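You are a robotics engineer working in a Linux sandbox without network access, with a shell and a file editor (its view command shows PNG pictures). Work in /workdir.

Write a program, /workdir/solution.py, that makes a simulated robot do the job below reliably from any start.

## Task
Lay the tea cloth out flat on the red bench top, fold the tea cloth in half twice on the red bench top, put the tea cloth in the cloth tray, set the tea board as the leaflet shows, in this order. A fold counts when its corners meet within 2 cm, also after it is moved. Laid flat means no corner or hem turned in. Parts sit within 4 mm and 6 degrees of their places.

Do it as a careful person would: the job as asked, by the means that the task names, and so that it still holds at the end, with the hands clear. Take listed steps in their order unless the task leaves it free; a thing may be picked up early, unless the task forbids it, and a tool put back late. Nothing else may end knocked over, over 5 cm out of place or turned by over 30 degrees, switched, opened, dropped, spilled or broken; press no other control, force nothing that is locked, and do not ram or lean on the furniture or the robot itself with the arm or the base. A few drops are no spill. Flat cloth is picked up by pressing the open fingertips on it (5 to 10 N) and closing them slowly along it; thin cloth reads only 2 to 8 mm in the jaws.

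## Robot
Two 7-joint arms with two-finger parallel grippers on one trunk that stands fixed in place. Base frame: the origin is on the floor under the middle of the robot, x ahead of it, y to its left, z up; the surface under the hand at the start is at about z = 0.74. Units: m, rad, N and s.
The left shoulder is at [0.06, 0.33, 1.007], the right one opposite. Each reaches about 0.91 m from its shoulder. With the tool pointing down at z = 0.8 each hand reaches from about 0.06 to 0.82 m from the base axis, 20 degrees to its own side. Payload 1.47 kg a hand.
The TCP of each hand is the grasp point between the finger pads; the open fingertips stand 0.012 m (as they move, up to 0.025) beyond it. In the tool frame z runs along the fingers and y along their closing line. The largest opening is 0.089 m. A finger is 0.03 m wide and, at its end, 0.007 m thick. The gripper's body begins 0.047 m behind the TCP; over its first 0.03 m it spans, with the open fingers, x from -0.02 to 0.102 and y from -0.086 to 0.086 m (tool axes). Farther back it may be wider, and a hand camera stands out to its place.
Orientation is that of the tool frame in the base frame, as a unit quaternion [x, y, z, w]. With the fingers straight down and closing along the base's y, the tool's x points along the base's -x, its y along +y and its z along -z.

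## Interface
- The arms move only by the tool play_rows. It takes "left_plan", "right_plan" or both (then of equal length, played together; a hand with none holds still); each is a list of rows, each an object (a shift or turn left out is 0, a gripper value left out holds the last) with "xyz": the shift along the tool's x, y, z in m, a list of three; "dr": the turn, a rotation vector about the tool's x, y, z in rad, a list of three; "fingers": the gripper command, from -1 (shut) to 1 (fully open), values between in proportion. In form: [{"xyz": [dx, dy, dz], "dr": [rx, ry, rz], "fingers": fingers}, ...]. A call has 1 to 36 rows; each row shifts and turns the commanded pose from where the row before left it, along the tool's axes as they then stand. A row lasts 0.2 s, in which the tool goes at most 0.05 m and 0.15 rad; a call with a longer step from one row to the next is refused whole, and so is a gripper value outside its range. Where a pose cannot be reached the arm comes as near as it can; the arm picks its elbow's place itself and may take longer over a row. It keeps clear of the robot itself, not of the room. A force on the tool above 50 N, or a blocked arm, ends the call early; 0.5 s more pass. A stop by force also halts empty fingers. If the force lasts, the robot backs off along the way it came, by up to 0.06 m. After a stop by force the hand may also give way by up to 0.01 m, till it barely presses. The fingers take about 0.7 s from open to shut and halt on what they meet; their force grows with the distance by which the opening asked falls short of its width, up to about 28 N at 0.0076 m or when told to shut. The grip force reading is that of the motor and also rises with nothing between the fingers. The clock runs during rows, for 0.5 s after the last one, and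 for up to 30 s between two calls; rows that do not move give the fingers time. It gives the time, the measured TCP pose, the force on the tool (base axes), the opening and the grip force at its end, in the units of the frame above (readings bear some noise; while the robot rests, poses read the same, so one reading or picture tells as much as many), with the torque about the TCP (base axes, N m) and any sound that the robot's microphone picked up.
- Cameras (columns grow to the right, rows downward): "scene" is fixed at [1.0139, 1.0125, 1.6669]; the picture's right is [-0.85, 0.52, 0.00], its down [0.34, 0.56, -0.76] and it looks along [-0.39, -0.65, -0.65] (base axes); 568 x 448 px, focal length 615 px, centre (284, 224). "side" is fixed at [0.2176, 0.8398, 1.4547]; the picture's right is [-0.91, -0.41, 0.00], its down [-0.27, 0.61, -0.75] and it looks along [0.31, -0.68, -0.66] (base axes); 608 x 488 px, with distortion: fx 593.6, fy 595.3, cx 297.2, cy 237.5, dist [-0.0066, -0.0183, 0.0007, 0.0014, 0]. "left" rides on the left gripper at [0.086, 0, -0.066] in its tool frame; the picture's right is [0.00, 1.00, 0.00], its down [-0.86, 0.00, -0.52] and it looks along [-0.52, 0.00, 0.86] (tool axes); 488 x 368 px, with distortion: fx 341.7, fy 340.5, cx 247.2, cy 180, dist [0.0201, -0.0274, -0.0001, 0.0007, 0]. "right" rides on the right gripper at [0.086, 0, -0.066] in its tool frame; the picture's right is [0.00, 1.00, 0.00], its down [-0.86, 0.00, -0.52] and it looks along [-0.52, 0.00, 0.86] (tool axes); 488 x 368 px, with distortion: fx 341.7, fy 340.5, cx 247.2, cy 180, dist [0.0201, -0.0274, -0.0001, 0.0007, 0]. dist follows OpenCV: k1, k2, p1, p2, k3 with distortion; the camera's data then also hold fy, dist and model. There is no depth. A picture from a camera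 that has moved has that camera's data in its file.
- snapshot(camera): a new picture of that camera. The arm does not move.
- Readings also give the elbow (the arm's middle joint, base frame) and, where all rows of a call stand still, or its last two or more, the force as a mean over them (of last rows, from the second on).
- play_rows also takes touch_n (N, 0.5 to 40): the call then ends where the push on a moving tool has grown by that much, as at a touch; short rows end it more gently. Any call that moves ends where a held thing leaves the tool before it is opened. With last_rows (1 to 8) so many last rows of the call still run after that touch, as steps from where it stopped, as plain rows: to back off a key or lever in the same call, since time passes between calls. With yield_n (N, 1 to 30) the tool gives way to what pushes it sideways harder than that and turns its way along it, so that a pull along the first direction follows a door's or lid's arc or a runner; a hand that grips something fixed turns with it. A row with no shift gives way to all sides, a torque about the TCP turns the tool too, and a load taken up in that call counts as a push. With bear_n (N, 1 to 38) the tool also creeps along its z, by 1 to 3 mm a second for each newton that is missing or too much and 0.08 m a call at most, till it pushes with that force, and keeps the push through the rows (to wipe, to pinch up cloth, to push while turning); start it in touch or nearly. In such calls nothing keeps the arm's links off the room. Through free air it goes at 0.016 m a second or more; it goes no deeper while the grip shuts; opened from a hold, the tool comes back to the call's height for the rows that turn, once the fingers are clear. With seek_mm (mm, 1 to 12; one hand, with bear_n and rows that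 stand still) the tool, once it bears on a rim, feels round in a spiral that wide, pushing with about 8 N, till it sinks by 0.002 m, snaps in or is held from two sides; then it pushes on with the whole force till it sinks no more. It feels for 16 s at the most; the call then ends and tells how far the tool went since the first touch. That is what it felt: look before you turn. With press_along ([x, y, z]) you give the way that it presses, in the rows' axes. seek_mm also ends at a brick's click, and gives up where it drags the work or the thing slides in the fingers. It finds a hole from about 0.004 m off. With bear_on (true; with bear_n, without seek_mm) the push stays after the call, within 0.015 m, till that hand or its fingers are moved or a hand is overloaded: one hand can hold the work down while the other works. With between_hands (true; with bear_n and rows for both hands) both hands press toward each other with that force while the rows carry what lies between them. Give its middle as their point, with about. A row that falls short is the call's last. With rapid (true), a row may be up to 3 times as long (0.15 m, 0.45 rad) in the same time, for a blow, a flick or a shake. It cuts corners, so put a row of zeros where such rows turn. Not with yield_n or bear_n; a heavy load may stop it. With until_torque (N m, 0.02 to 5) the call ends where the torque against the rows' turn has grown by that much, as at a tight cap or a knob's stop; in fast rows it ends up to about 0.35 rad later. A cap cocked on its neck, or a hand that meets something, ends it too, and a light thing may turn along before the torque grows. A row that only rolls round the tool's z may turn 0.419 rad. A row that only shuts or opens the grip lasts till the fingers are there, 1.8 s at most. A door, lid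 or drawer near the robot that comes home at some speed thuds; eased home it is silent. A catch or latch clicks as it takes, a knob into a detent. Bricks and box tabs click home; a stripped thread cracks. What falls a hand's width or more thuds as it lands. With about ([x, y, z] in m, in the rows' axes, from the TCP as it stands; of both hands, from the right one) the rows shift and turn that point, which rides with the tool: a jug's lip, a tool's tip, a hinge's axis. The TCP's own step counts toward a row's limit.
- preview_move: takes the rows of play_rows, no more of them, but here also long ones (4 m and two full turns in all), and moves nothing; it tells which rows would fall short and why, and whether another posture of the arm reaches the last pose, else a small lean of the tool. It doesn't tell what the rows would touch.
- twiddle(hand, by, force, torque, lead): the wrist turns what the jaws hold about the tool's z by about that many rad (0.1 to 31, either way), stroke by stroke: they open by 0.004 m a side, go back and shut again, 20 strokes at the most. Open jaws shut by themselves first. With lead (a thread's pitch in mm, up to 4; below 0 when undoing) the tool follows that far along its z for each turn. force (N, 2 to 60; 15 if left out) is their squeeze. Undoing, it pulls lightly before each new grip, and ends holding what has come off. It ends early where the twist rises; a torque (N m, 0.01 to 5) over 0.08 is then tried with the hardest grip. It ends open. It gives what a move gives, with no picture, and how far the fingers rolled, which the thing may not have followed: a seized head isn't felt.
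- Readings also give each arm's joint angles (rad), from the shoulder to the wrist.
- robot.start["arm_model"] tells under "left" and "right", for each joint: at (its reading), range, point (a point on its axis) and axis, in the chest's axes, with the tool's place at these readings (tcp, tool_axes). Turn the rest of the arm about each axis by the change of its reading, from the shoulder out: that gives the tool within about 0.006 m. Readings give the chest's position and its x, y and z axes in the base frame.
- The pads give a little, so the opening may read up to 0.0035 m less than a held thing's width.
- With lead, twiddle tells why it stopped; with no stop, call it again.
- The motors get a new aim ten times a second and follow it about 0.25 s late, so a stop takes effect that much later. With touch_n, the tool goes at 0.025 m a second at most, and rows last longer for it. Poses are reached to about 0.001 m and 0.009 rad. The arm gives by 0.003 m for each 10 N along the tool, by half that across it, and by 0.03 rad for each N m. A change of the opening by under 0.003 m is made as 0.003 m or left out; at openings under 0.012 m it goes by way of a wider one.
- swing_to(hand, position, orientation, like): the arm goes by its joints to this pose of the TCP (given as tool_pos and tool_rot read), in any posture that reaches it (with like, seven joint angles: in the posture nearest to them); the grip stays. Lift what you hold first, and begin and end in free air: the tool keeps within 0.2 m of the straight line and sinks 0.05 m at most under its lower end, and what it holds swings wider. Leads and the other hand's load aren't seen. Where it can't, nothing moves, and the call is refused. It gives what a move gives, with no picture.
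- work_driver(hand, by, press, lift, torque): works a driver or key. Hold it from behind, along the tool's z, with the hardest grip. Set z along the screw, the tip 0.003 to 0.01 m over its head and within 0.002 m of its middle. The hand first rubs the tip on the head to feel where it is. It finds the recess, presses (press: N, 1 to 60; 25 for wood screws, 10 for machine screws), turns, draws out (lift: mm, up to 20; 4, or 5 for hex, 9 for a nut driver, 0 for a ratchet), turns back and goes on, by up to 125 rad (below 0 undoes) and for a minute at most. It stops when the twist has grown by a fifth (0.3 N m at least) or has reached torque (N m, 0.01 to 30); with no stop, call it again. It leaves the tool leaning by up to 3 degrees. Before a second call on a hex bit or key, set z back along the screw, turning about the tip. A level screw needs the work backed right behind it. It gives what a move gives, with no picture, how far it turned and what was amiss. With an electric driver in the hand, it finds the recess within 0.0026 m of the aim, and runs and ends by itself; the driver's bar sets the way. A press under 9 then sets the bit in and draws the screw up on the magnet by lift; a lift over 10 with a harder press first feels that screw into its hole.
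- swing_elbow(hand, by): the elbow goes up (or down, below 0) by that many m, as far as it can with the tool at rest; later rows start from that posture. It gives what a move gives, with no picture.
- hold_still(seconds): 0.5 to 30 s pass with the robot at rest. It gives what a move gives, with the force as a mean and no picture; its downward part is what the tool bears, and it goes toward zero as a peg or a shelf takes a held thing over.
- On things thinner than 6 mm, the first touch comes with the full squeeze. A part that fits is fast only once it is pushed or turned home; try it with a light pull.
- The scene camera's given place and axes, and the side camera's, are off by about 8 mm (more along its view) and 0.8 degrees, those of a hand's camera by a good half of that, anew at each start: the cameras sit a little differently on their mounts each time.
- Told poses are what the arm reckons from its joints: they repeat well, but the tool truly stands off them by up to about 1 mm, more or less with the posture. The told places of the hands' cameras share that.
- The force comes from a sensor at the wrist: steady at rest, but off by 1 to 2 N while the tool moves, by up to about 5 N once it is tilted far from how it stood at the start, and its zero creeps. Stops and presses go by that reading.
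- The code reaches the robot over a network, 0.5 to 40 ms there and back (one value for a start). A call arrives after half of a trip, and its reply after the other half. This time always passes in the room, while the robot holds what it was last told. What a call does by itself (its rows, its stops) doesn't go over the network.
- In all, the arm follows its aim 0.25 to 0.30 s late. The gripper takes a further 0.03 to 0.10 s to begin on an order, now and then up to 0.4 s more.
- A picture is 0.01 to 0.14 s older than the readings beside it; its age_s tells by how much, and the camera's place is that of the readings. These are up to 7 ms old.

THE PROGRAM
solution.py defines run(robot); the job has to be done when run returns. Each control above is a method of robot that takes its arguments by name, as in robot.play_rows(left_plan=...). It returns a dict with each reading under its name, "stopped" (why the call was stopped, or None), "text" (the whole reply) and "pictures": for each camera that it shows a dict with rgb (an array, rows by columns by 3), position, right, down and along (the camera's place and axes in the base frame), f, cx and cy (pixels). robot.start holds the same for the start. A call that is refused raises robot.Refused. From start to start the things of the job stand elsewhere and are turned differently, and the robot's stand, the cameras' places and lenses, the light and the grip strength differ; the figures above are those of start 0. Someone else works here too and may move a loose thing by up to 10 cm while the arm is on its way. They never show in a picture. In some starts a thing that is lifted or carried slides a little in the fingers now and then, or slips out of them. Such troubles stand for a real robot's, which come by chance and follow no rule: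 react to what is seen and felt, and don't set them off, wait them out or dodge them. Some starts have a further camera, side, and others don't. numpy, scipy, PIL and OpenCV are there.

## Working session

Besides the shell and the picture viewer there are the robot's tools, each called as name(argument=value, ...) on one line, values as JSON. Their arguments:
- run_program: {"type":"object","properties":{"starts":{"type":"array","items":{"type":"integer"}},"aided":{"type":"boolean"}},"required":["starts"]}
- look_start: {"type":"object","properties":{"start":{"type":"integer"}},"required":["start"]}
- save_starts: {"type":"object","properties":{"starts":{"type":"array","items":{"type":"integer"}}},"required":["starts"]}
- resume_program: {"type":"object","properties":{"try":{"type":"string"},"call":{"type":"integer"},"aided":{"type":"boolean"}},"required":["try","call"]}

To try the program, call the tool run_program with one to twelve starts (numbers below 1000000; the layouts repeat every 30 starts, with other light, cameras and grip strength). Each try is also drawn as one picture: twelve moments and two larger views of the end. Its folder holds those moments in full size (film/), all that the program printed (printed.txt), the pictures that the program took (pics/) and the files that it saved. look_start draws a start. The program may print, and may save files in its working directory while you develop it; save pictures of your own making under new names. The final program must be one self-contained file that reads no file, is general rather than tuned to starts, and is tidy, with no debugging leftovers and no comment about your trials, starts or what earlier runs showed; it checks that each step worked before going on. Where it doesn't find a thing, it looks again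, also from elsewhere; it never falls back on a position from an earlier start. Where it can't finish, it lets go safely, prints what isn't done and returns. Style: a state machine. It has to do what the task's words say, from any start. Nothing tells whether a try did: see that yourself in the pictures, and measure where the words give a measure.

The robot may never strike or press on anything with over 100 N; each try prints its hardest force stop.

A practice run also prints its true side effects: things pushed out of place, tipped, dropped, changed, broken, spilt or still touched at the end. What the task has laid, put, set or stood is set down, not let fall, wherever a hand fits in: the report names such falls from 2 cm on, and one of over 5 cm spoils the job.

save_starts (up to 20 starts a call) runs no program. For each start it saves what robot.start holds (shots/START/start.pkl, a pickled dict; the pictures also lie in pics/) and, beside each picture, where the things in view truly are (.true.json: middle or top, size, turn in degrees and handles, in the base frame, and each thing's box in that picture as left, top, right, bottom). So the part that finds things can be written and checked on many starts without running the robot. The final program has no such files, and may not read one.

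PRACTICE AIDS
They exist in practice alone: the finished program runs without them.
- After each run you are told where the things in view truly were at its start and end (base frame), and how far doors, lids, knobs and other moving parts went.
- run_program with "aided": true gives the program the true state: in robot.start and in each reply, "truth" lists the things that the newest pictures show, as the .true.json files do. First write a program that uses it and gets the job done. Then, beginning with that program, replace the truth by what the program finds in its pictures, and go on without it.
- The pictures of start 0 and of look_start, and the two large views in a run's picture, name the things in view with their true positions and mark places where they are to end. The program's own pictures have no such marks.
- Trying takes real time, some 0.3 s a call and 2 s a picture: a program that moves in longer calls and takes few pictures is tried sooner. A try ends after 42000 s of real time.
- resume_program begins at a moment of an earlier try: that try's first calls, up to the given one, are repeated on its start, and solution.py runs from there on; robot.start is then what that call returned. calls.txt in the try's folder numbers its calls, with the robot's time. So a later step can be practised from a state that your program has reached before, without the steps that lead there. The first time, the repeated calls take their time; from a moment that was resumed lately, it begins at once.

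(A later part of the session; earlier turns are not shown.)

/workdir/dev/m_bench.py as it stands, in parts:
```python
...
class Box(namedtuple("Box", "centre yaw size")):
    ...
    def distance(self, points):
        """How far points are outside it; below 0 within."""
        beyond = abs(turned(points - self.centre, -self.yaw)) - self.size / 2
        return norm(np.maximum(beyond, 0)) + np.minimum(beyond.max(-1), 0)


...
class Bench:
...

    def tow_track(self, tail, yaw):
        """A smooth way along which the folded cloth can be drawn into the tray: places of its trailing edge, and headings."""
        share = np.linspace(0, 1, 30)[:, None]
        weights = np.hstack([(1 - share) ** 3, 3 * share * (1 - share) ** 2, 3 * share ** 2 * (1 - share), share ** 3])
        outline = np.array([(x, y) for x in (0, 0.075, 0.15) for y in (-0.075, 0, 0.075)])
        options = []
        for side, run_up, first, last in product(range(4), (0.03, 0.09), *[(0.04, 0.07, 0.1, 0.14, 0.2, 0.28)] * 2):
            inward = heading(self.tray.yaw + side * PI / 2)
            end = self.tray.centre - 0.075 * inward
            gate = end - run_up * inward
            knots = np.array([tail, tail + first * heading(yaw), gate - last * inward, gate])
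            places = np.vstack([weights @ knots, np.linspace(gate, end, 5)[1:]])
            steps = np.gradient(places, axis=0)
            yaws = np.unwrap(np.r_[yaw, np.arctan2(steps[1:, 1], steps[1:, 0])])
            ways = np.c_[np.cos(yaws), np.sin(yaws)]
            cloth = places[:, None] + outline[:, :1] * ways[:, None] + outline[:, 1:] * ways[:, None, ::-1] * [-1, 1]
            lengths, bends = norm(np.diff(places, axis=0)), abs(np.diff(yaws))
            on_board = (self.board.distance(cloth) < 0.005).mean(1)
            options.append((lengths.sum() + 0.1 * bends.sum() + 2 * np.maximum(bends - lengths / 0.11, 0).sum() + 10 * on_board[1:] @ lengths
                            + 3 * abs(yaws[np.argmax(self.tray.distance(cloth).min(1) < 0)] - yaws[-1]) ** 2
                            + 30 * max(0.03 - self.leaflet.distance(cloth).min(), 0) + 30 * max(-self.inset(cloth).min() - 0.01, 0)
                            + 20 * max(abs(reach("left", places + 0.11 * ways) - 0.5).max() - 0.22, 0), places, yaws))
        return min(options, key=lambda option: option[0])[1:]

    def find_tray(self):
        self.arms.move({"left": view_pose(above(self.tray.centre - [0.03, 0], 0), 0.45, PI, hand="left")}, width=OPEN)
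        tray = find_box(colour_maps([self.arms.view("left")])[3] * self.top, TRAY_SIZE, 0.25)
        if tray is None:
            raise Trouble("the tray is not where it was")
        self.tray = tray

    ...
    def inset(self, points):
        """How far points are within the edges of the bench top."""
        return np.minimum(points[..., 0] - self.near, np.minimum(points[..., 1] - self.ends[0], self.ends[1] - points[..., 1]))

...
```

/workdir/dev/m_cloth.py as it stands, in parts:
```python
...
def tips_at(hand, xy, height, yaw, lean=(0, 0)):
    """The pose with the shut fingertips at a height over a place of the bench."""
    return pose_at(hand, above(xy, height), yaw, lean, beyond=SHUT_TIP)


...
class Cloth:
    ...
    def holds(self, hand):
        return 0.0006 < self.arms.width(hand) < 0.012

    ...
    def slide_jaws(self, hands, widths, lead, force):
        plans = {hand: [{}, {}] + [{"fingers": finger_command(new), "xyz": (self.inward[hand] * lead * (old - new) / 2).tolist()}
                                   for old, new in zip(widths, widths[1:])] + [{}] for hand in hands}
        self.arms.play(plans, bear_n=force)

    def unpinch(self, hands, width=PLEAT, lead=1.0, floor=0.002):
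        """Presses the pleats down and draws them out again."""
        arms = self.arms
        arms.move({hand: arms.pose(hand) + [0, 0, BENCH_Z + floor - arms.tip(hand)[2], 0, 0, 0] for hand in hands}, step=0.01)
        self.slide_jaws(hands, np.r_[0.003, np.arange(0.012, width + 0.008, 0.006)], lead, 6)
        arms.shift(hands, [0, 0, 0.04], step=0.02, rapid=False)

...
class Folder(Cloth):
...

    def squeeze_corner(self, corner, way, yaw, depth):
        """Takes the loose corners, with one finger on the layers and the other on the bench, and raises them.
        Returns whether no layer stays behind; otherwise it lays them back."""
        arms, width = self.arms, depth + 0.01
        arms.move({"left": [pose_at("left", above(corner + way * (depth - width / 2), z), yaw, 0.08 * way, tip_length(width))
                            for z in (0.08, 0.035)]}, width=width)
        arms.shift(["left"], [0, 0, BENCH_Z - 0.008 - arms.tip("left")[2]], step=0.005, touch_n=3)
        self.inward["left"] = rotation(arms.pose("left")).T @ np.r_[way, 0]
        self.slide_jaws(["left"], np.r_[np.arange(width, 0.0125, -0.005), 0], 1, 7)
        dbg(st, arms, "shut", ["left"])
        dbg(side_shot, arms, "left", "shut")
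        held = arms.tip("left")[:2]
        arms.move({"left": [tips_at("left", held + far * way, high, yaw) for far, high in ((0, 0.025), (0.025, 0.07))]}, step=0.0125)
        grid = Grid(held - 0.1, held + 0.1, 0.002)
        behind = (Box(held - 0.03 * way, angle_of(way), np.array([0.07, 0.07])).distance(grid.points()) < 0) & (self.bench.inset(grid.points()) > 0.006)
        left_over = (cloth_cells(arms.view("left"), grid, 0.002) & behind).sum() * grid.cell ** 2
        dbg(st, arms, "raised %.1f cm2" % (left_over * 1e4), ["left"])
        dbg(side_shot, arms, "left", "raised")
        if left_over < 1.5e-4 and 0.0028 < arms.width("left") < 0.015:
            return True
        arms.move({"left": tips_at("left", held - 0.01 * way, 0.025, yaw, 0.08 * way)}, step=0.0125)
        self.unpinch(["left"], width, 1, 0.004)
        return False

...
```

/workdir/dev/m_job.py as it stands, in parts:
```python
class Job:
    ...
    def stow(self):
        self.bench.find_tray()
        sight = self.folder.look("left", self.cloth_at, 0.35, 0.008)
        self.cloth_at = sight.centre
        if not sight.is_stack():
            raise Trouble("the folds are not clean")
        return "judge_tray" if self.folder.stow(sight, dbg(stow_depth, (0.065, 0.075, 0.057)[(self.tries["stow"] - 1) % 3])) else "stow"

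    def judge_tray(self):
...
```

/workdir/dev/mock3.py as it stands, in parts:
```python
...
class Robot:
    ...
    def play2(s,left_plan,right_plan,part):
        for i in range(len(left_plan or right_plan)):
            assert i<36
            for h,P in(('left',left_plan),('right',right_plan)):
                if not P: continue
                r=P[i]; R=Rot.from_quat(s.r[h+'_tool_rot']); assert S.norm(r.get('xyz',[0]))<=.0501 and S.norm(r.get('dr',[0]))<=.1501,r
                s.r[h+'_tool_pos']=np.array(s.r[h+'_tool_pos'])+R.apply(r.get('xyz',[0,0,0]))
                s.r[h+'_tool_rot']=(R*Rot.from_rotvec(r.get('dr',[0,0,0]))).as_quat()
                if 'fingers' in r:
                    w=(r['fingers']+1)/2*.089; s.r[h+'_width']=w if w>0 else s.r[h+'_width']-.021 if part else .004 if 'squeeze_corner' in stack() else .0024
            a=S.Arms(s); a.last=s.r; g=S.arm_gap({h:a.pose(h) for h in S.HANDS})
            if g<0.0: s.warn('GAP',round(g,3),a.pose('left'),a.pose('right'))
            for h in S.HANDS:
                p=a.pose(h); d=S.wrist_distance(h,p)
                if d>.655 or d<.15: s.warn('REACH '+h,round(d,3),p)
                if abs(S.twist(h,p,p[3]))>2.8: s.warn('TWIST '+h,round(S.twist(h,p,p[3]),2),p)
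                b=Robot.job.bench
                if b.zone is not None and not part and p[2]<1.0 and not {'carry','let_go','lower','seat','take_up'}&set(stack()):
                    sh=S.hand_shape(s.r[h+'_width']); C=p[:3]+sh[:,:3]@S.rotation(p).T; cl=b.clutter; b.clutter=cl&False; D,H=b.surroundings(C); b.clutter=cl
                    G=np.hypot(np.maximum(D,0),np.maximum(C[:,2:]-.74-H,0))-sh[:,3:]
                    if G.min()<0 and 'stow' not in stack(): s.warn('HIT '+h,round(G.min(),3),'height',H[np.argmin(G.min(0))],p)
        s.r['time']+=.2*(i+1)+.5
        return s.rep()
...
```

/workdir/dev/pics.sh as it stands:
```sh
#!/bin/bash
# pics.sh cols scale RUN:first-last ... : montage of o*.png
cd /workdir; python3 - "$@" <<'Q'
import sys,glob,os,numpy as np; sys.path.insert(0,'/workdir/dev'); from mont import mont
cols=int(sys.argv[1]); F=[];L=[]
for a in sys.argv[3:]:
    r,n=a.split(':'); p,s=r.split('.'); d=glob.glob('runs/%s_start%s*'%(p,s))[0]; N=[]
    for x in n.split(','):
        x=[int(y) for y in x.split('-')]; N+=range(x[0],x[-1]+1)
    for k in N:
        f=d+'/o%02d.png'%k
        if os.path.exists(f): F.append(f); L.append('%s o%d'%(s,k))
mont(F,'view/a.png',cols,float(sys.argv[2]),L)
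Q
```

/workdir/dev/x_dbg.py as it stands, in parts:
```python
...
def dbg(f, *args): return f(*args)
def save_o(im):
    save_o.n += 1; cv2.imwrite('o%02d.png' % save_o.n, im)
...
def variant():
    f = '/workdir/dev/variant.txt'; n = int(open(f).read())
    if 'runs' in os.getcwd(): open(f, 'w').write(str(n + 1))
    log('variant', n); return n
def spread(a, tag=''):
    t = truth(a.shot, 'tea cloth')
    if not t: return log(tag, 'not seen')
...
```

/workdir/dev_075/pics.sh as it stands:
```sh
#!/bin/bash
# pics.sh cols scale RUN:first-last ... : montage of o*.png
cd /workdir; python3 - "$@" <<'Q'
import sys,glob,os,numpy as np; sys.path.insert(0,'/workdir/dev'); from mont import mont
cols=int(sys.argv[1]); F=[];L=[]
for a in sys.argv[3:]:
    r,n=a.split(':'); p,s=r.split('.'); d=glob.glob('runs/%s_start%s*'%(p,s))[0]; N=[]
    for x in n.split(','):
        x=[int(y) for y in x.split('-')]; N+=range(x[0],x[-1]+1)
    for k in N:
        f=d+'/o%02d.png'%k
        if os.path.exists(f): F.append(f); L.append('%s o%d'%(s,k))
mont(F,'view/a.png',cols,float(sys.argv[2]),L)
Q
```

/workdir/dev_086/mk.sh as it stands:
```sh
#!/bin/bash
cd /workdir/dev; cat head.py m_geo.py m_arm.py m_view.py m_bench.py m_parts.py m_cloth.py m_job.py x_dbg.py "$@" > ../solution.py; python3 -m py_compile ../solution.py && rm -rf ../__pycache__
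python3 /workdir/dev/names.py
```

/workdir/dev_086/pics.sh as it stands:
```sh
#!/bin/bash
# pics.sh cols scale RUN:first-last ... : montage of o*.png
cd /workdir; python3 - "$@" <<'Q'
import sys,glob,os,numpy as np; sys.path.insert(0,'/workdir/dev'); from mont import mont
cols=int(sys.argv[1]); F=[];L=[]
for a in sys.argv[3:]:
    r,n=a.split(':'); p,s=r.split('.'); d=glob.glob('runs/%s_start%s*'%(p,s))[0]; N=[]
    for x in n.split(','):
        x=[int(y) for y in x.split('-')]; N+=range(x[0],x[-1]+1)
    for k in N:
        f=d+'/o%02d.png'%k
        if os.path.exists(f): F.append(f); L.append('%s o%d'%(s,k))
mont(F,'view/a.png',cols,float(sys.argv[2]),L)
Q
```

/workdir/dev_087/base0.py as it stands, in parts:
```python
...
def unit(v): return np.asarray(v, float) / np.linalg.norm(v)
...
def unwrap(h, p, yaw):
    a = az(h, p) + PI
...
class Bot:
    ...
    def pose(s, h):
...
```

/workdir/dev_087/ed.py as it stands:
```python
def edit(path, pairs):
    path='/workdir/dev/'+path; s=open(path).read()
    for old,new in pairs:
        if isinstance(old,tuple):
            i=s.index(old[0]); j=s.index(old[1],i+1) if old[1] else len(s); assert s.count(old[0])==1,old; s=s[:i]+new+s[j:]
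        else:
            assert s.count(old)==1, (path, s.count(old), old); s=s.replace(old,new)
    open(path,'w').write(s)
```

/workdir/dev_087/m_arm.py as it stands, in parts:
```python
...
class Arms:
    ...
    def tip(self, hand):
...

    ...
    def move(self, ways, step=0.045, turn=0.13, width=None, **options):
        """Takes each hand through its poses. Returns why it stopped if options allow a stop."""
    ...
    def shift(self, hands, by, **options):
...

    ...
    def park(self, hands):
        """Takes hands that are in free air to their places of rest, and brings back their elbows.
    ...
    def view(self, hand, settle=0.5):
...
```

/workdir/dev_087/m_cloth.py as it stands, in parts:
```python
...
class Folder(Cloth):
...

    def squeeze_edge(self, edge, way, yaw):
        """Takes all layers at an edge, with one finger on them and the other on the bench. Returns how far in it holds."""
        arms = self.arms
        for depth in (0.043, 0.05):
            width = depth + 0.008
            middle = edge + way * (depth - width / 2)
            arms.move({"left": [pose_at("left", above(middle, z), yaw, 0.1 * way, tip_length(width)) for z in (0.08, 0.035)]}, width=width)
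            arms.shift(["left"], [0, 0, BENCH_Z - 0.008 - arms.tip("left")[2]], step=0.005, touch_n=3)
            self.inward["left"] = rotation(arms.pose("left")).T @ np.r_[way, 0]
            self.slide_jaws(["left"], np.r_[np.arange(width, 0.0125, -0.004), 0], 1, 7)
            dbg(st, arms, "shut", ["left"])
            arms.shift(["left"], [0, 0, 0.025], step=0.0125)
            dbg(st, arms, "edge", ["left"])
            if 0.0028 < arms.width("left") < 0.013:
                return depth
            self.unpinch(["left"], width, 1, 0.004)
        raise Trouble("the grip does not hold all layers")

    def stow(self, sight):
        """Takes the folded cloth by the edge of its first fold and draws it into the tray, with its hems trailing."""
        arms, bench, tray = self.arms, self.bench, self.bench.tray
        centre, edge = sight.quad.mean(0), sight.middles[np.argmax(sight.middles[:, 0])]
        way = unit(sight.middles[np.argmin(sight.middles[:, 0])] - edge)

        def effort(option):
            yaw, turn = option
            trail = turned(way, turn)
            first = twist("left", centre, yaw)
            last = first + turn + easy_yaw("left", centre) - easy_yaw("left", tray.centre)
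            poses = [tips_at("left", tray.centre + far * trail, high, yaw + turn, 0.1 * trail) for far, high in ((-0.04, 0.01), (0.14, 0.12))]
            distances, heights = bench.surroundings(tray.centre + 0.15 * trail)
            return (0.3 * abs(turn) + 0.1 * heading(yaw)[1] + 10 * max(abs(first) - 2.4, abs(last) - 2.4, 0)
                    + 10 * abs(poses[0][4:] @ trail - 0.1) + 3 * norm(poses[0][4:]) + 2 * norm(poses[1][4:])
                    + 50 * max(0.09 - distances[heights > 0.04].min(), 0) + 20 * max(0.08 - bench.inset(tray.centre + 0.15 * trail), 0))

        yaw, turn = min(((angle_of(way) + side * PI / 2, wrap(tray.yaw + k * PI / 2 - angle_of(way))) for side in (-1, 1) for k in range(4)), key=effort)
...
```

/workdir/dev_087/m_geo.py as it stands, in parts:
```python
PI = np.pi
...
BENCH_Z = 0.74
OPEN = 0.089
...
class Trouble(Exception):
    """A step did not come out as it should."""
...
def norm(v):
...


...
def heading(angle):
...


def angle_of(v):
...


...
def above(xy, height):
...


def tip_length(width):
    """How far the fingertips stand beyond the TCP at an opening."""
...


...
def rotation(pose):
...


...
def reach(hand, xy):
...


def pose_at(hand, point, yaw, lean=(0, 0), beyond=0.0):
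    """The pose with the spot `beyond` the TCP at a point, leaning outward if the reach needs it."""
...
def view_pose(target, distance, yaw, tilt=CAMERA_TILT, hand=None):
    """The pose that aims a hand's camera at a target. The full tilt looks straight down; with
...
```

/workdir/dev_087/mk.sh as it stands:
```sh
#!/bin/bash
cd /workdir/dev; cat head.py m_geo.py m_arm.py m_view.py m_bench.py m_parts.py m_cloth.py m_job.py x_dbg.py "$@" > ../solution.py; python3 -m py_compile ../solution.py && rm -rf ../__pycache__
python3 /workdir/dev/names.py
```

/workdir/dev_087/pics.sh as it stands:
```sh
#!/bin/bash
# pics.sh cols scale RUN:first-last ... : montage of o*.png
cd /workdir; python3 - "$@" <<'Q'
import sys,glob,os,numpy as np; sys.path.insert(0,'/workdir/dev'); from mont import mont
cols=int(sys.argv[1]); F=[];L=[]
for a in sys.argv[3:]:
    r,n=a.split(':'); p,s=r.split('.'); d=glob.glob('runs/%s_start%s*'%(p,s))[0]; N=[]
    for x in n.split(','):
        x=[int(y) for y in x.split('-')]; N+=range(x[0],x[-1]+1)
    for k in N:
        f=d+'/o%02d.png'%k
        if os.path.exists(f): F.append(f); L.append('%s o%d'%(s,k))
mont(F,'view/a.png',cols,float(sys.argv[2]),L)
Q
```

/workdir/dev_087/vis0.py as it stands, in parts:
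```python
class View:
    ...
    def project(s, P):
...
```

View /workdir/view/a.png

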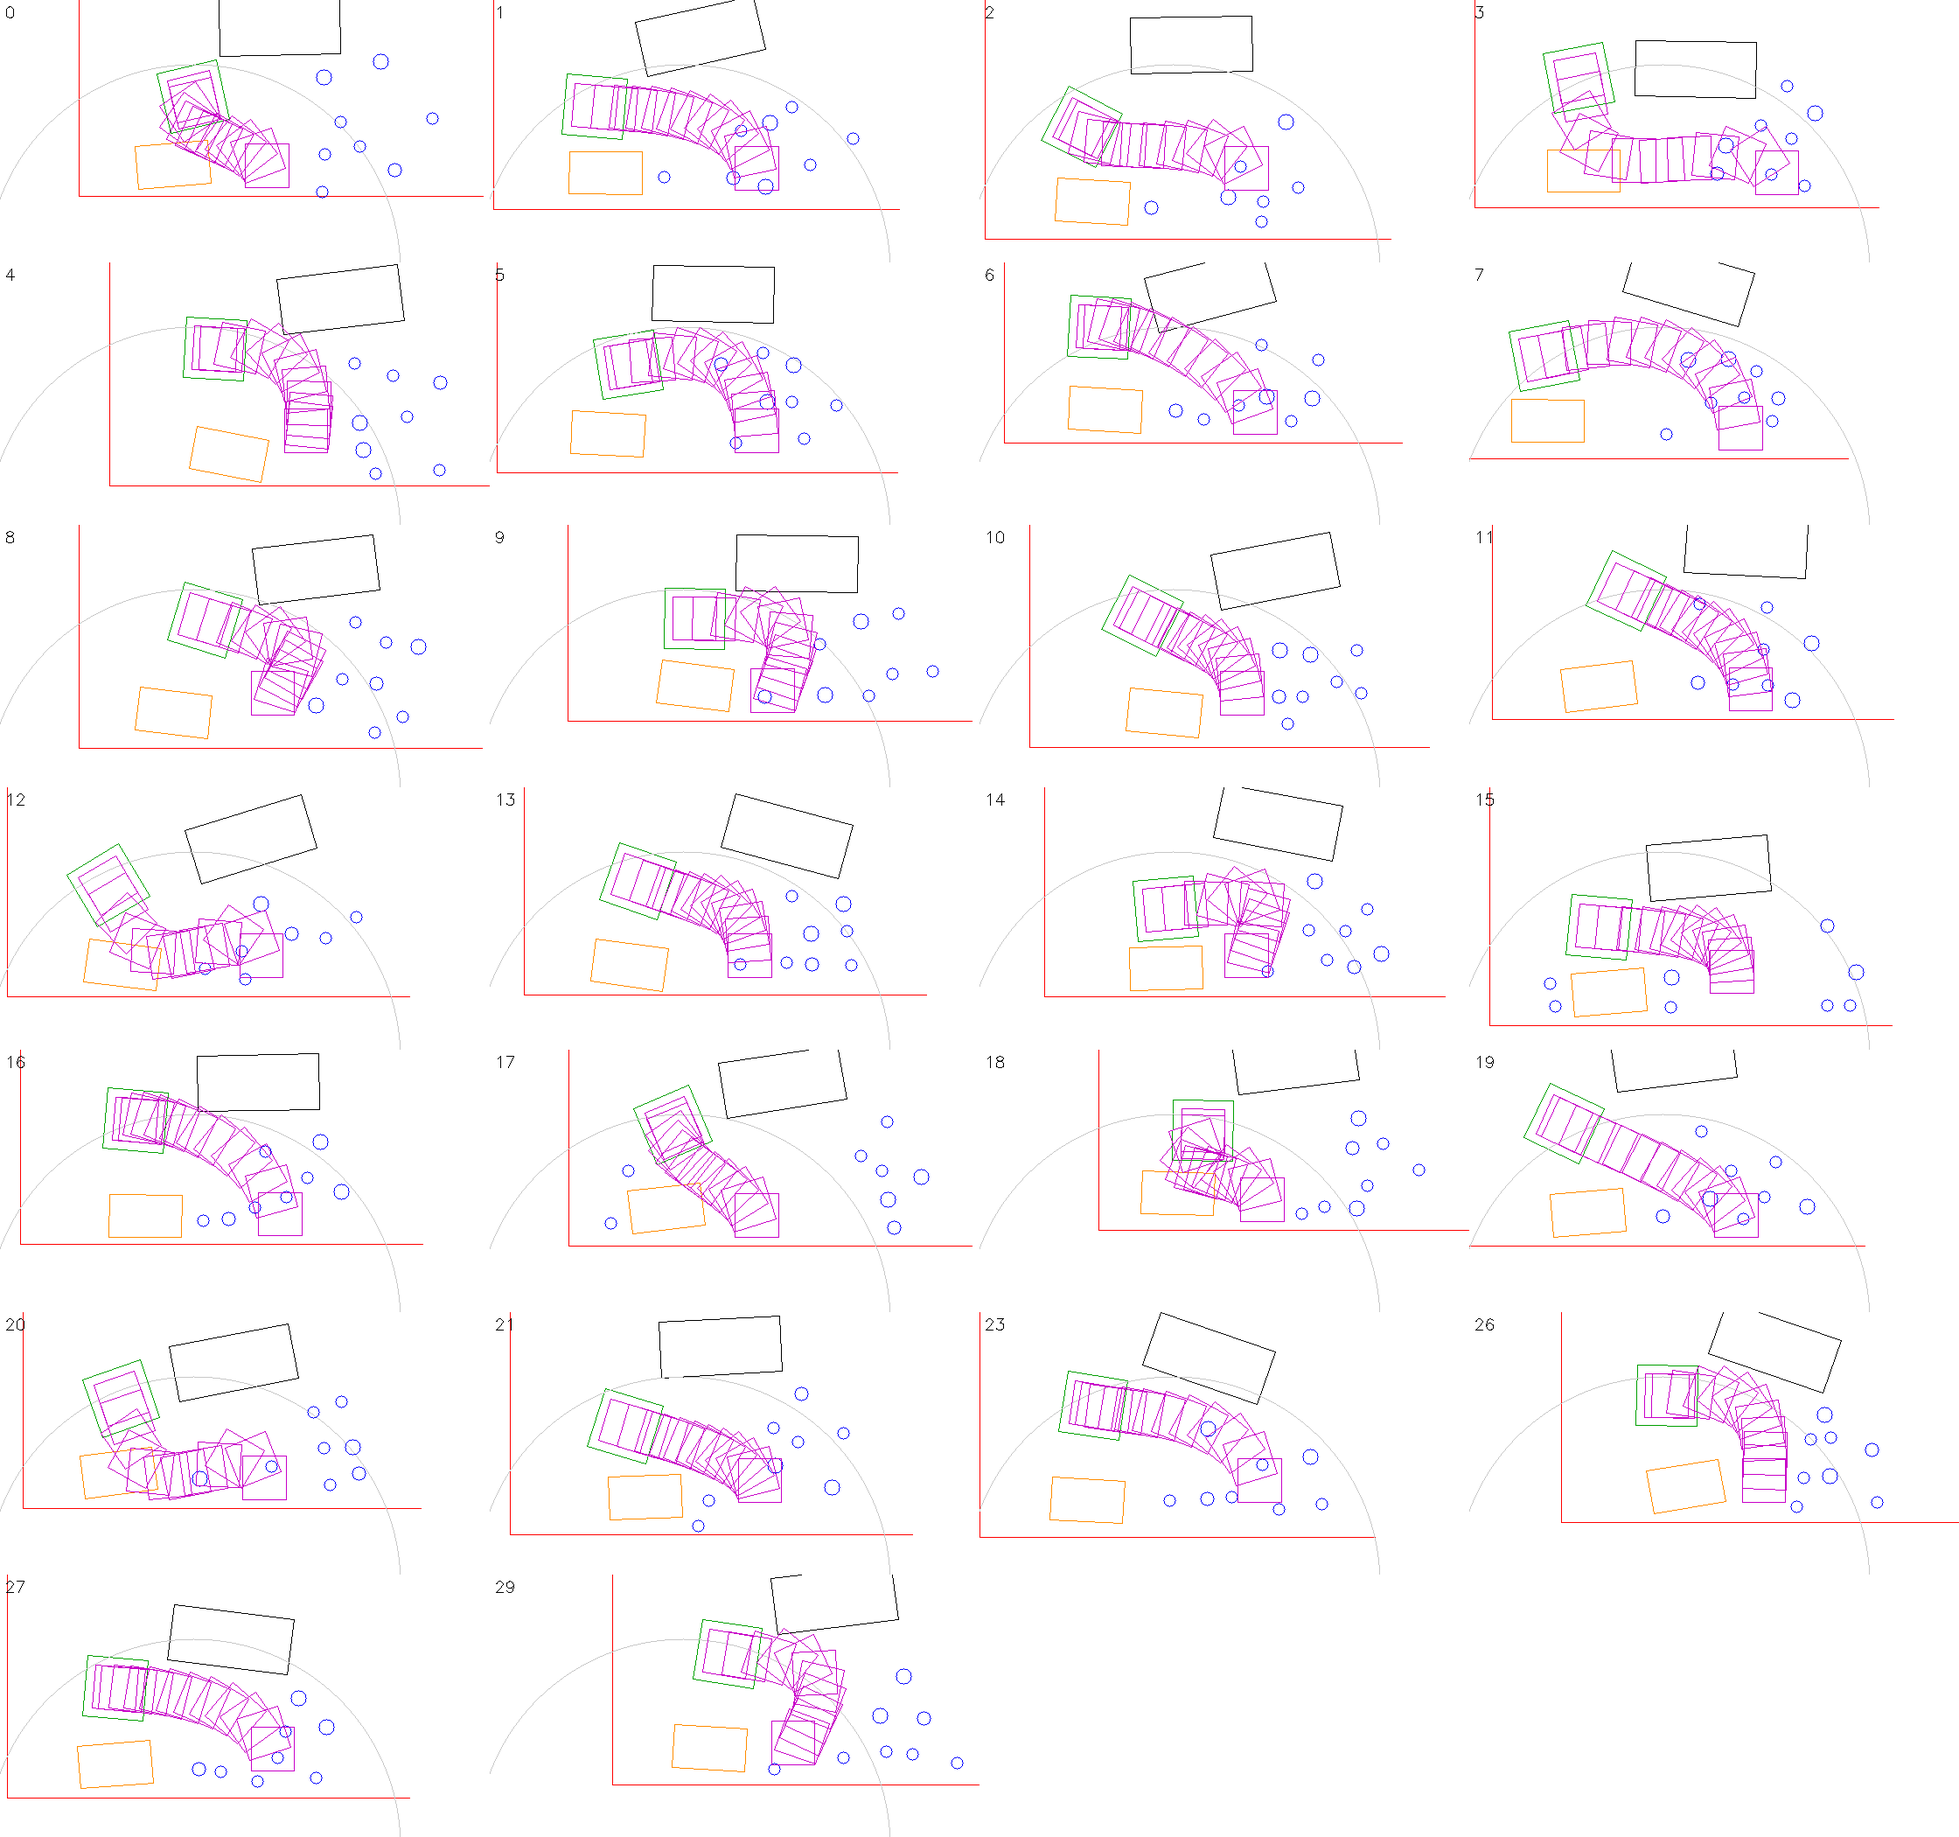

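```bash
cd /workdir; mkdir -p dev_094; cp dev/m_*.py dev/x_dbg.py dev_094/; cd dev; cat > /tmp/e.py <<'Q'
from ed import edit
edit('m_cloth.py',[(('    def squeeze_corner(self',None),'''    def squeeze_edge(self, edge, way, yaw):
        """Takes all layers at an edge, with one finger on them and the other on the bench. Returns how far in it holds."""
        arms = self.arms
        for depth in (0.043, 0.05, 0.038):
            width = depth + 0.008
            middle = edge + way * (depth - width / 2)
            arms.move({"left": [pose_at("left", above(middle, z), yaw, 0.1 * way, tip_length(width)) for z in (0.08, 0.035)]}, width=width)
            arms.shift(["left"], [0, 0, BENCH_Z - 0.008 - arms.tip("left")[2]], step=0.005, touch_n=3)
            self.inward["left"] = rotation(arms.pose("left")).T @ np.r_[way, 0]
            self.slide_jaws(["left"], np.r_[np.arange(width, 0.0125, -0.004), 0], 1, 7)
            dbg(st, arms, "shut", ["left"])
            arms.shift(["left"], [0, 0, 0.015], step=0.0075)
            dbg(st, arms, "edge", ["left"])
            if 0.0028 < arms.width("left") < 0.0085:
                return depth
            self.unpinch(["left"], width, 1, 0.004)
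        raise Trouble("the grip does not hold all layers")

    def stow(self, sight):
        """Takes the folded cloth by the edge of its first fold and draws it over the bench and the tray's rim."""
        arms, bench = self.arms, self.bench
        tail, edge = sight.middles[np.argsort(sight.middles[:, 0])[[0, -1]]]
        ahead = unit(edge - tail)
        places, yaws = bench.tow_track(tail, angle_of(ahead))
        arms.move({"left": tips_at("left", edge, 0.14, yaws[0] + PI / 2)})
        depth = self.squeeze_edge(edge, -ahead, yaws[0] + PI / 2)
        ways = np.c_[np.cos(yaws), np.sin(yaws)]
        spots = places + ((arms.tip("left")[:2] - tail) @ ahead) * ways
        to_go = np.r_[np.cumsum(norm(np.diff(spots, axis=0))[::-1])[::-1], 0]
        heights, leans = dbg(stow_profile, to_go, np.interp(to_go, [0, 0.03, 0.09, 0.2, 0.26], [0.016, 0.026, 0.045, 0.05, 0.025]), 0 * to_go + 0.1)
        poses = [tips_at("left", spot, height, yaw + PI / 2, -lean * way) for spot, height, yaw, way, lean in zip(spots, heights, yaws, ways, leans)]
        dbg(stow_moves, self, poses, to_go)
        dbg(st, arms, "in tray", ["left"])
        self.unpinch(["left"], depth + 0.004, 1, 0.009)
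''')])
edit('m_job.py',[('''        return "judge_tray" if self.folder.stow(sight, dbg(stow_depth, (0.065, 0.075, 0.057)[(self.tries["stow"] - 1) % 3])) else "stow"
''','''        self.folder.stow(sight)
        return "judge_tray"
''')])
Q
PYTHONPATH=. python3 /tmp/e.py
cat >> x_dbg.py <<'Q'
def stow_profile(to_go, h, l): return h, l
def stow_moves(self, poses, to_go): self.arms.move({'left': poses[1:]}, step=0.02)
def right_shot(a, p, tag, yaw=1.0, d=0.3):
    a.move({'right': view_pose(above(p, 0.01), d, yaw, -0.45, 'right')}, width=OPEN); v = a.view('right'); spread(a, tag)
    c = v.project(above(p, 0.01)).astype(int).clip([130, 100], [358, 268]); save_o(cv2.resize(v.rgb[c[1] - 100:c[1] + 100, c[0] - 130:c[0] + 130, ::-1], (520, 400), interpolation=cv2.INTER_CUBIC))
Q
cat > e34.py <<'Q'
STOP_AT, RESUME, CAP, CORNER_SHOTS, RESUMED_STOP = (), {}, 1150, False, ('survey', 'take_up', 'judge')
def stow_moves(self, poses, to_go):
    a = self.arms; i = 1
    right_shot(a, a.tip('left')[:2] - [0.03, 0], 'gripped', 1.9, 0.35)
    for mark in (0.3, 0.2, 0.14, 0.08, 0.04, 0):
        j = np.argmax(to_go <= mark + 1e-6)
        if j < i: continue
        a.move({'left': poses[i:j + 1]}, step=0.02); i = j + 1
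        right_shot(a, a.tip('left')[:2] - [0.02, 0.02], 'to go %.2f' % to_go[j], 1.9, 0.42)
    a.park(['right'])
Q
./mk.sh e34.py; sed -i "s/'squeeze_corner'/'squeeze_edge'/" mock3.py; cd ..; python3 dev/mock3.py -q 107 2>&1 | tail
```

```text
clock 03:18:35
== 107
zone [.525 .   ] near .325 far .76 parts 8
   REACH left slide_jaws 0.657 [ 0.79   0.387  0.776  1.972 -0.002 -0.033]
107 calls 570 time 926 cpu 16 Counter({'set_board': 15, 'judge': 8, 'clear': 5, 'tow': 3, 'smooth': 2, 'wake': 1, 'slide_heap': 1, 'lay_anew': 1, 'fold': 1, 'stow': 1, 'judge_tray': 1, 'survey': 1})
```

resume_program(try="087_start287", call=280, aided=true)

```text
start 287: the program ran to its end; ended at 607 s after 48 calls; force stops 0; side effects: none; picture: runs/095_start287/film.png
truly, at the start (base frame, m): tea cloth middle [0.639, -0.038, 0.757], its own corners [[0.628, 0.06, 0.744], [0.582, -0.018, 0.741], [0.562, -0.111, 0.741], [0.726, -0.059, 0.742]], 25% lying open; red bench top top [0.725, 0.03, 0.74], turned -90.0 degrees; tray top [0.741, 0.363, 0.745], turned -68.0 degrees; tea board middle [0.452, 0.388, 0.751], turned -84.0 degrees; brewing pot middle [0.426, -0.268, 0.771], turned -46.0 degrees; leaf caddy middle [0.632, -0.284, 0.772], turned -25.0 degrees; tasting cup middle [0.408, 0.042, 0.759], turned -174.0 degrees; tasting cup middle [0.751, -0.375, 0.759], turned 174.0 degrees; tasting cup middle [0.415, -0.125, 0.759], turned 65.0 degrees; tasting cup middle [0.552, -0.166, 0.759], turned 52.0 degrees; tea strainer middle [0.56, -0.495, 0.762], turned -150.0 degrees; pot lid middle [0.383, -0.402, 0.755], turned -79.0 degrees
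truly, at the end (base frame, m): tea cloth middle [0.733, 0.35, 0.752], its own corners [[0.642, 0.368, 0.751], [0.638, 0.381, 0.752], [0.644, 0.385, 0.751], [0.636, 0.357, 0.756]], 26% lying open; red bench top top [0.725, 0.03, 0.74], turned -90.0 degrees; tray top [0.741, 0.363, 0.745], turned -68.0 degrees; tea board middle [0.452, 0.388, 0.751], turned -84.0 degrees; brewing pot middle [0.478, -0.38, 0.771], turned -62.0 degrees; leaf caddy middle [0.632, -0.284, 0.772], turned -25.0 degrees; tasting cup middle [0.58, 0.52, 0.759], turned -115.0 degrees; tasting cup middle [0.751, -0.375, 0.759], turned 174.0 degrees; tasting cup middle [0.4, 0.58, 0.759], turned 152.0 degrees; tasting cup middle [0.579, -0.36, 0.759], turned 8.0 degrees; tea strainer middle [0.56, -0.495, 0.762], turned -150.0 degrees; pot lid middle [0.383, -0.402, 0.755], turned -79.0 degrees
```

```bash
cd /workdir; cat runs/095_start287/log.txt | cut -c1-220; dev/pics.sh 4 0.9 095.287:1-10
```

```text
clock 03:19:08
restored /workdir/runs/087_start287/state541.3.pkl 541.3
> stow call 280 t 541.3 wall 0
  o1 sides [146 151 148 148] area .257 cuts [8 3 3 3] dent 1 true (0.27 array([ 4 11 10  7]) array([ 5 10]))
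      max2d 11 max3d 11 [[-1 -4 3] [0 7 2] [-2 -2 7] [2 -3 1]] top .764
   shut | l [.458 .081 .743] w0.0068 
   edge | l [.455 .08  .754] w0.0065 
gripped max2d 11 max3d 11 [[-1 -4 3] [0 7 2] [-2 -2 7] [2 -2 1]] top .776
to go .29 max2d 10 max3d 10 [[2 -5 3] [-5 3 2] [1 3 7] [3 -2 1]] top .787
to go .19 max2d 23 max3d 24 [[4 -4 4] [-5 4 5] [1 12 9] [1 -11 2]] top .81
to go .13 max2d 28 max3d 28 [[3 -7 4] [-4 7 9] [1 14 6] [1 -14 3]] top .807
to go .08 max2d 30 max3d 30 [[3 -6 3] [-4 8 2] [2 15 3] [-1 -15 2]] top .802
to go .03 max2d 31 max3d 32 [[2 -5 28] [-1 9 28] [6 13 25] [-5 -16 31]] top .786
to go .00 max2d 30 max3d 31 [[1 -5 12] [-2 8 12] [5 13 11] [-3 -16 18]] top .78
straighten right [.274 1.052 .248] [.752 .066 .887]
   in tray | l [.768 .376 .756] w0.0065 
> judge_tray call 324 t 600.9 wall 269
  o9 sides [151 157 140 143] area .255 cuts [15  1  3  3] dent 8 true (0.26 array([13 14  7 30]) array([17 24]))
      max2d 29 max3d 30 [[2 -5 11] [-2 8 12] [4 12 11] [-4 -16 16]] top .772
> survey call 328 t 606.8 wall 274
```

View /workdir/view/a.png

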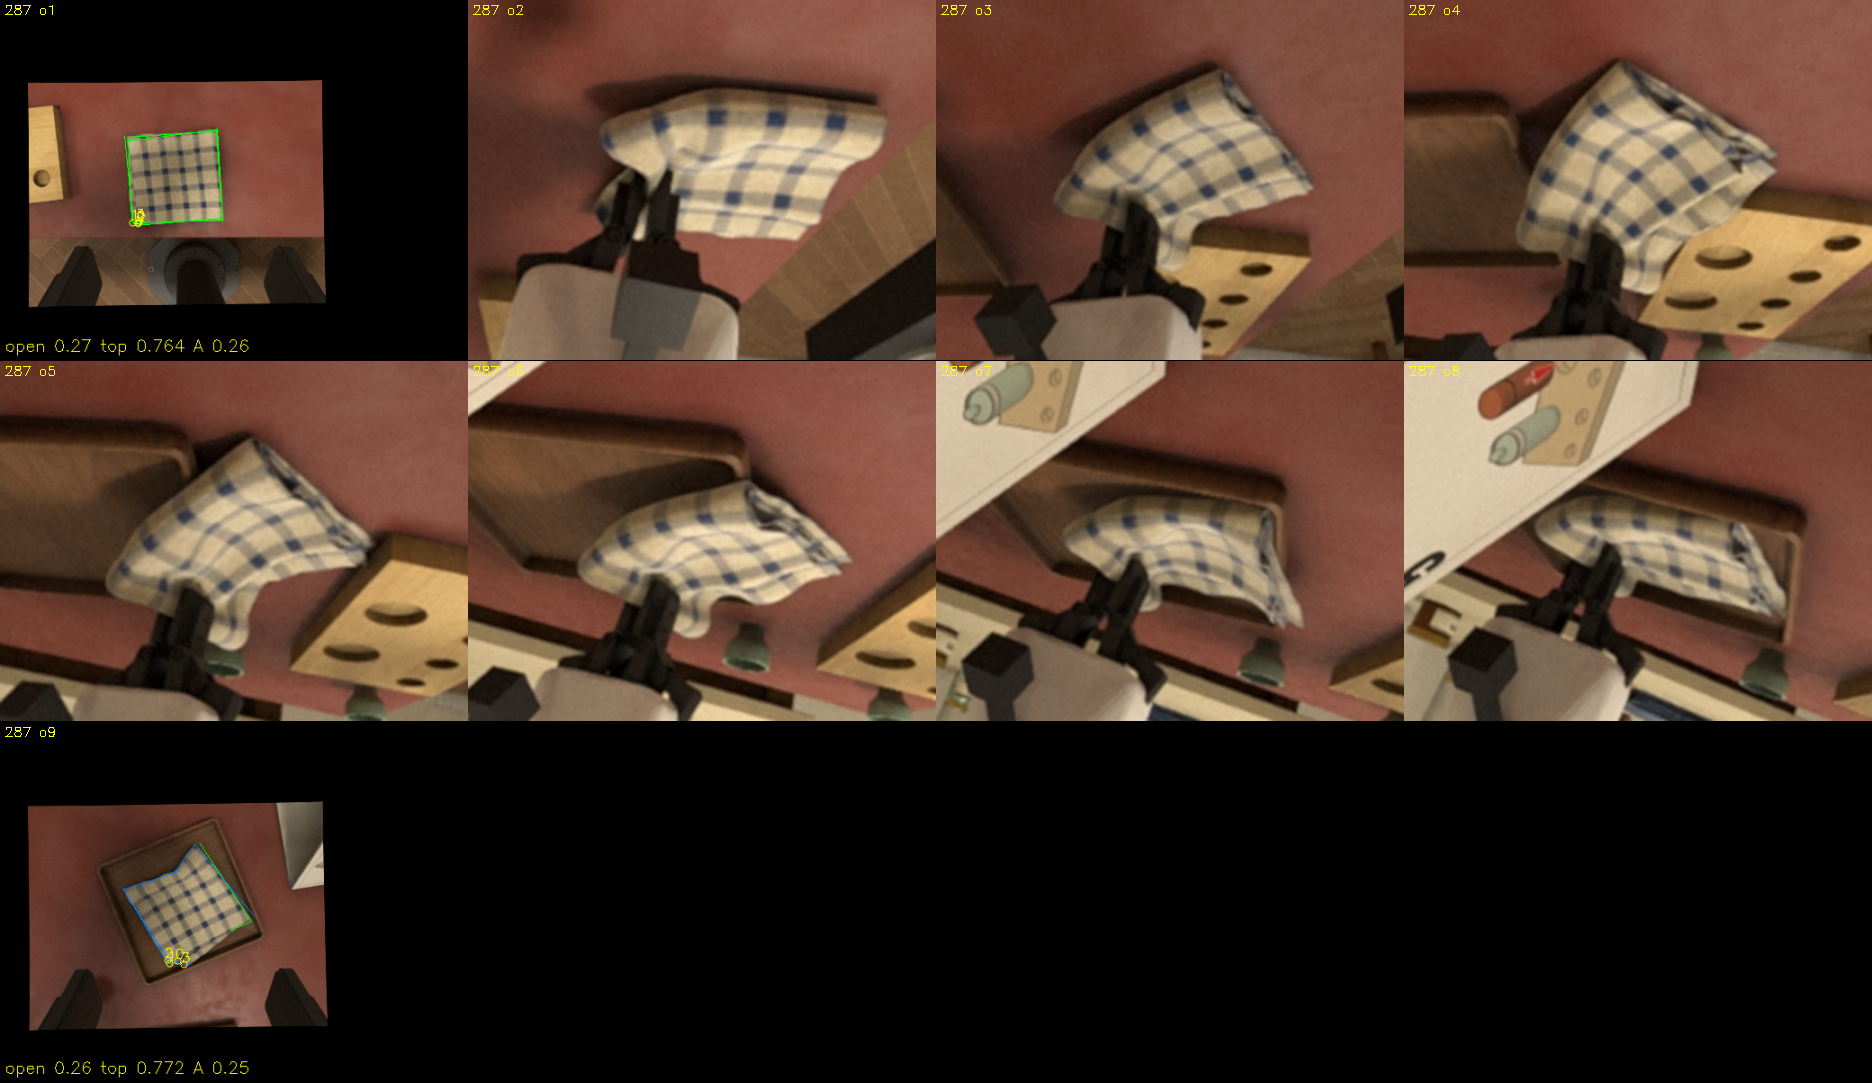

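```bash
cd /workdir/dev; cat > /tmp/e.py <<'Q'
from ed import edit
edit('m_bench.py',[(('    def tow_track(self','    def find_tray(self'),'''    def tow_track(self, tail, yaw):
        """A smooth way along which the folded cloth can be drawn into the tray: places of its trailing edge, and headings."""
        share = np.linspace(0, 1, 36)[:, None]
        weights = np.hstack([(1 - share) ** 3, 3 * share * (1 - share) ** 2, 3 * share ** 2 * (1 - share), share ** 3])
        outline = np.array([(x, y) for x in (0, 0.05, 0.1, 0.15) for y in (-0.075, 0, 0.075)])
        options = []
        for side, askew, first, last in product(range(4), (-0.15, 0, 0.15), *[(0.04, 0.07, 0.1, 0.14, 0.2, 0.28, 0.38)] * 2):
            inward = heading(self.tray.yaw + side * PI / 2 + askew)
            end = self.tray.centre - 0.073 * inward
            places = weights @ np.array([tail, tail + first * heading(yaw), end - last * inward, end])
            steps = np.gradient(places, axis=0)
            yaws = np.unwrap(np.r_[yaw, np.arctan2(steps[1:, 1], steps[1:, 0])])
            ways = np.c_[np.cos(yaws), np.sin(yaws)]
            cloth = places[:, None] + outline[:, :1] * ways[:, None] + outline[:, 1:] * ways[:, None, ::-1] * [-1, 1]
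            lengths, bends = norm(np.diff(places, axis=0)), abs(np.diff(yaws))
            options.append((lengths.sum() + 0.1 * bends.sum() + 2 * np.maximum(bends - lengths / 0.11, 0).sum() + 0.7 * abs(askew)
                            + 0.5 * (yaws[np.argmax(self.tray.distance(cloth).min(1) < 0)] - yaws[-1] + askew) ** 2
                            + 30 * max(0.012 - self.board.distance(cloth).min(), 0) + 40 * max(0.03 - self.leaflet.distance(cloth).min(), 0)
                            + 30 * max(-self.inset(cloth).min() - 0.01, 0)
                            + 8 * max(abs(reach("left", places + 0.11 * ways) - 0.5).max() - 0.22, 0), places, yaws))
        return min(options, key=lambda option: option[0])[1:]

''')])
Q
PYTHONPATH=. python3 /tmp/e.py
cat > e34.py <<'Q'
STOP_AT, RESUME, CAP, CORNER_SHOTS, RESUMED_STOP = (), {}, 1150, False, ('survey', 'take_up', 'judge')
def stow_profile(to_go, h, l):
    top = (0.028, 0.05, 0.028)[variant() % 3]
    return np.interp(to_go, [0, 0.03, 0.09, 0.2, 0.26], [0.016, 0.026, top, top, 0.02]), l
def stow_moves(self, poses, to_go):
    a = self.arms; i = 1
    for mark in (0.27, 0.2, 0.14, 0.08, 0.04, 0):
        j = np.argmax(to_go <= mark + 1e-6)
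        if j < i: continue
        a.move({'left': poses[i:j + 1]}, step=0.02); i = j + 1
        right_shot(a, a.tip('left')[:2] - [0.02, 0.02], 'to go %.2f' % to_go[j], 1.9, 0.42)
    a.park(['right'])
Q
./mk.sh e34.py; echo 0 > variant.txt; cd ..; python3 dev/plan_tow.py | awk '{printf "%s | ", $0} END {print ""}' | sed 's/\[[^]]*\]//g'
```

```text
0   len 0.46 turn 1.62 1.62 R 0.106 | 1   len 0.60 turn 1.46 1.46 R 0.131 | 2   len 0.58 turn 1.50 1.16 R 0.107 | 3   len 0.80 turn 1.42 0.43 R 0.103 | 4   len 0.45 turn 1.33 1.33 R 0.121 | 5   len 0.54 turn 1.67 1.67 R 0.094 | 6   len 0.64 turn 1.30 0.43 R 0.016 | 7   len 0.77 turn 1.74 1.74 R 0.136 | 8   len 0.35 turn 1.08 1.08 R 0.104 | 9   len 0.39 turn 1.35 1.35 R 0.063 | 10   len 0.45 turn 1.10 1.10 R 0.162 | 11   len 0.57 turn 1.22 1.17 R 0.202 | 12   len 0.59 turn 1.35 0.76 R 0.115 | 13   len 0.48 turn 1.23 1.23 R 0.193 | 14   len 0.41 turn 1.64 1.64 R 0.106 | 15   len 0.48 turn 1.35 1.34 R 0.115 | 16   len 0.59 turn 1.26 1.26 R 0.083 | 17   len 0.45 turn 1.14 0.60 R 0.087 | 18   len 0.41 turn 1.38 1.38 R 0.064 | 19   len 0.67 turn 1.23 1.17 R 0.124 | 20   len 0.57 turn 1.29 0.62 R 0.043 | 21   len 0.49 turn 1.28 1.28 R 0.123 | 23   len 0.63 turn 1.39 1.39 R 0.130 | 26   len 0.53 turn 1.40 1.40 R 0.109 | 27   len 0.59 turn 1.46 1.46 R 0.135 | 29   len 0.41 turn 1.20 1.20 R 0.063 | 
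```

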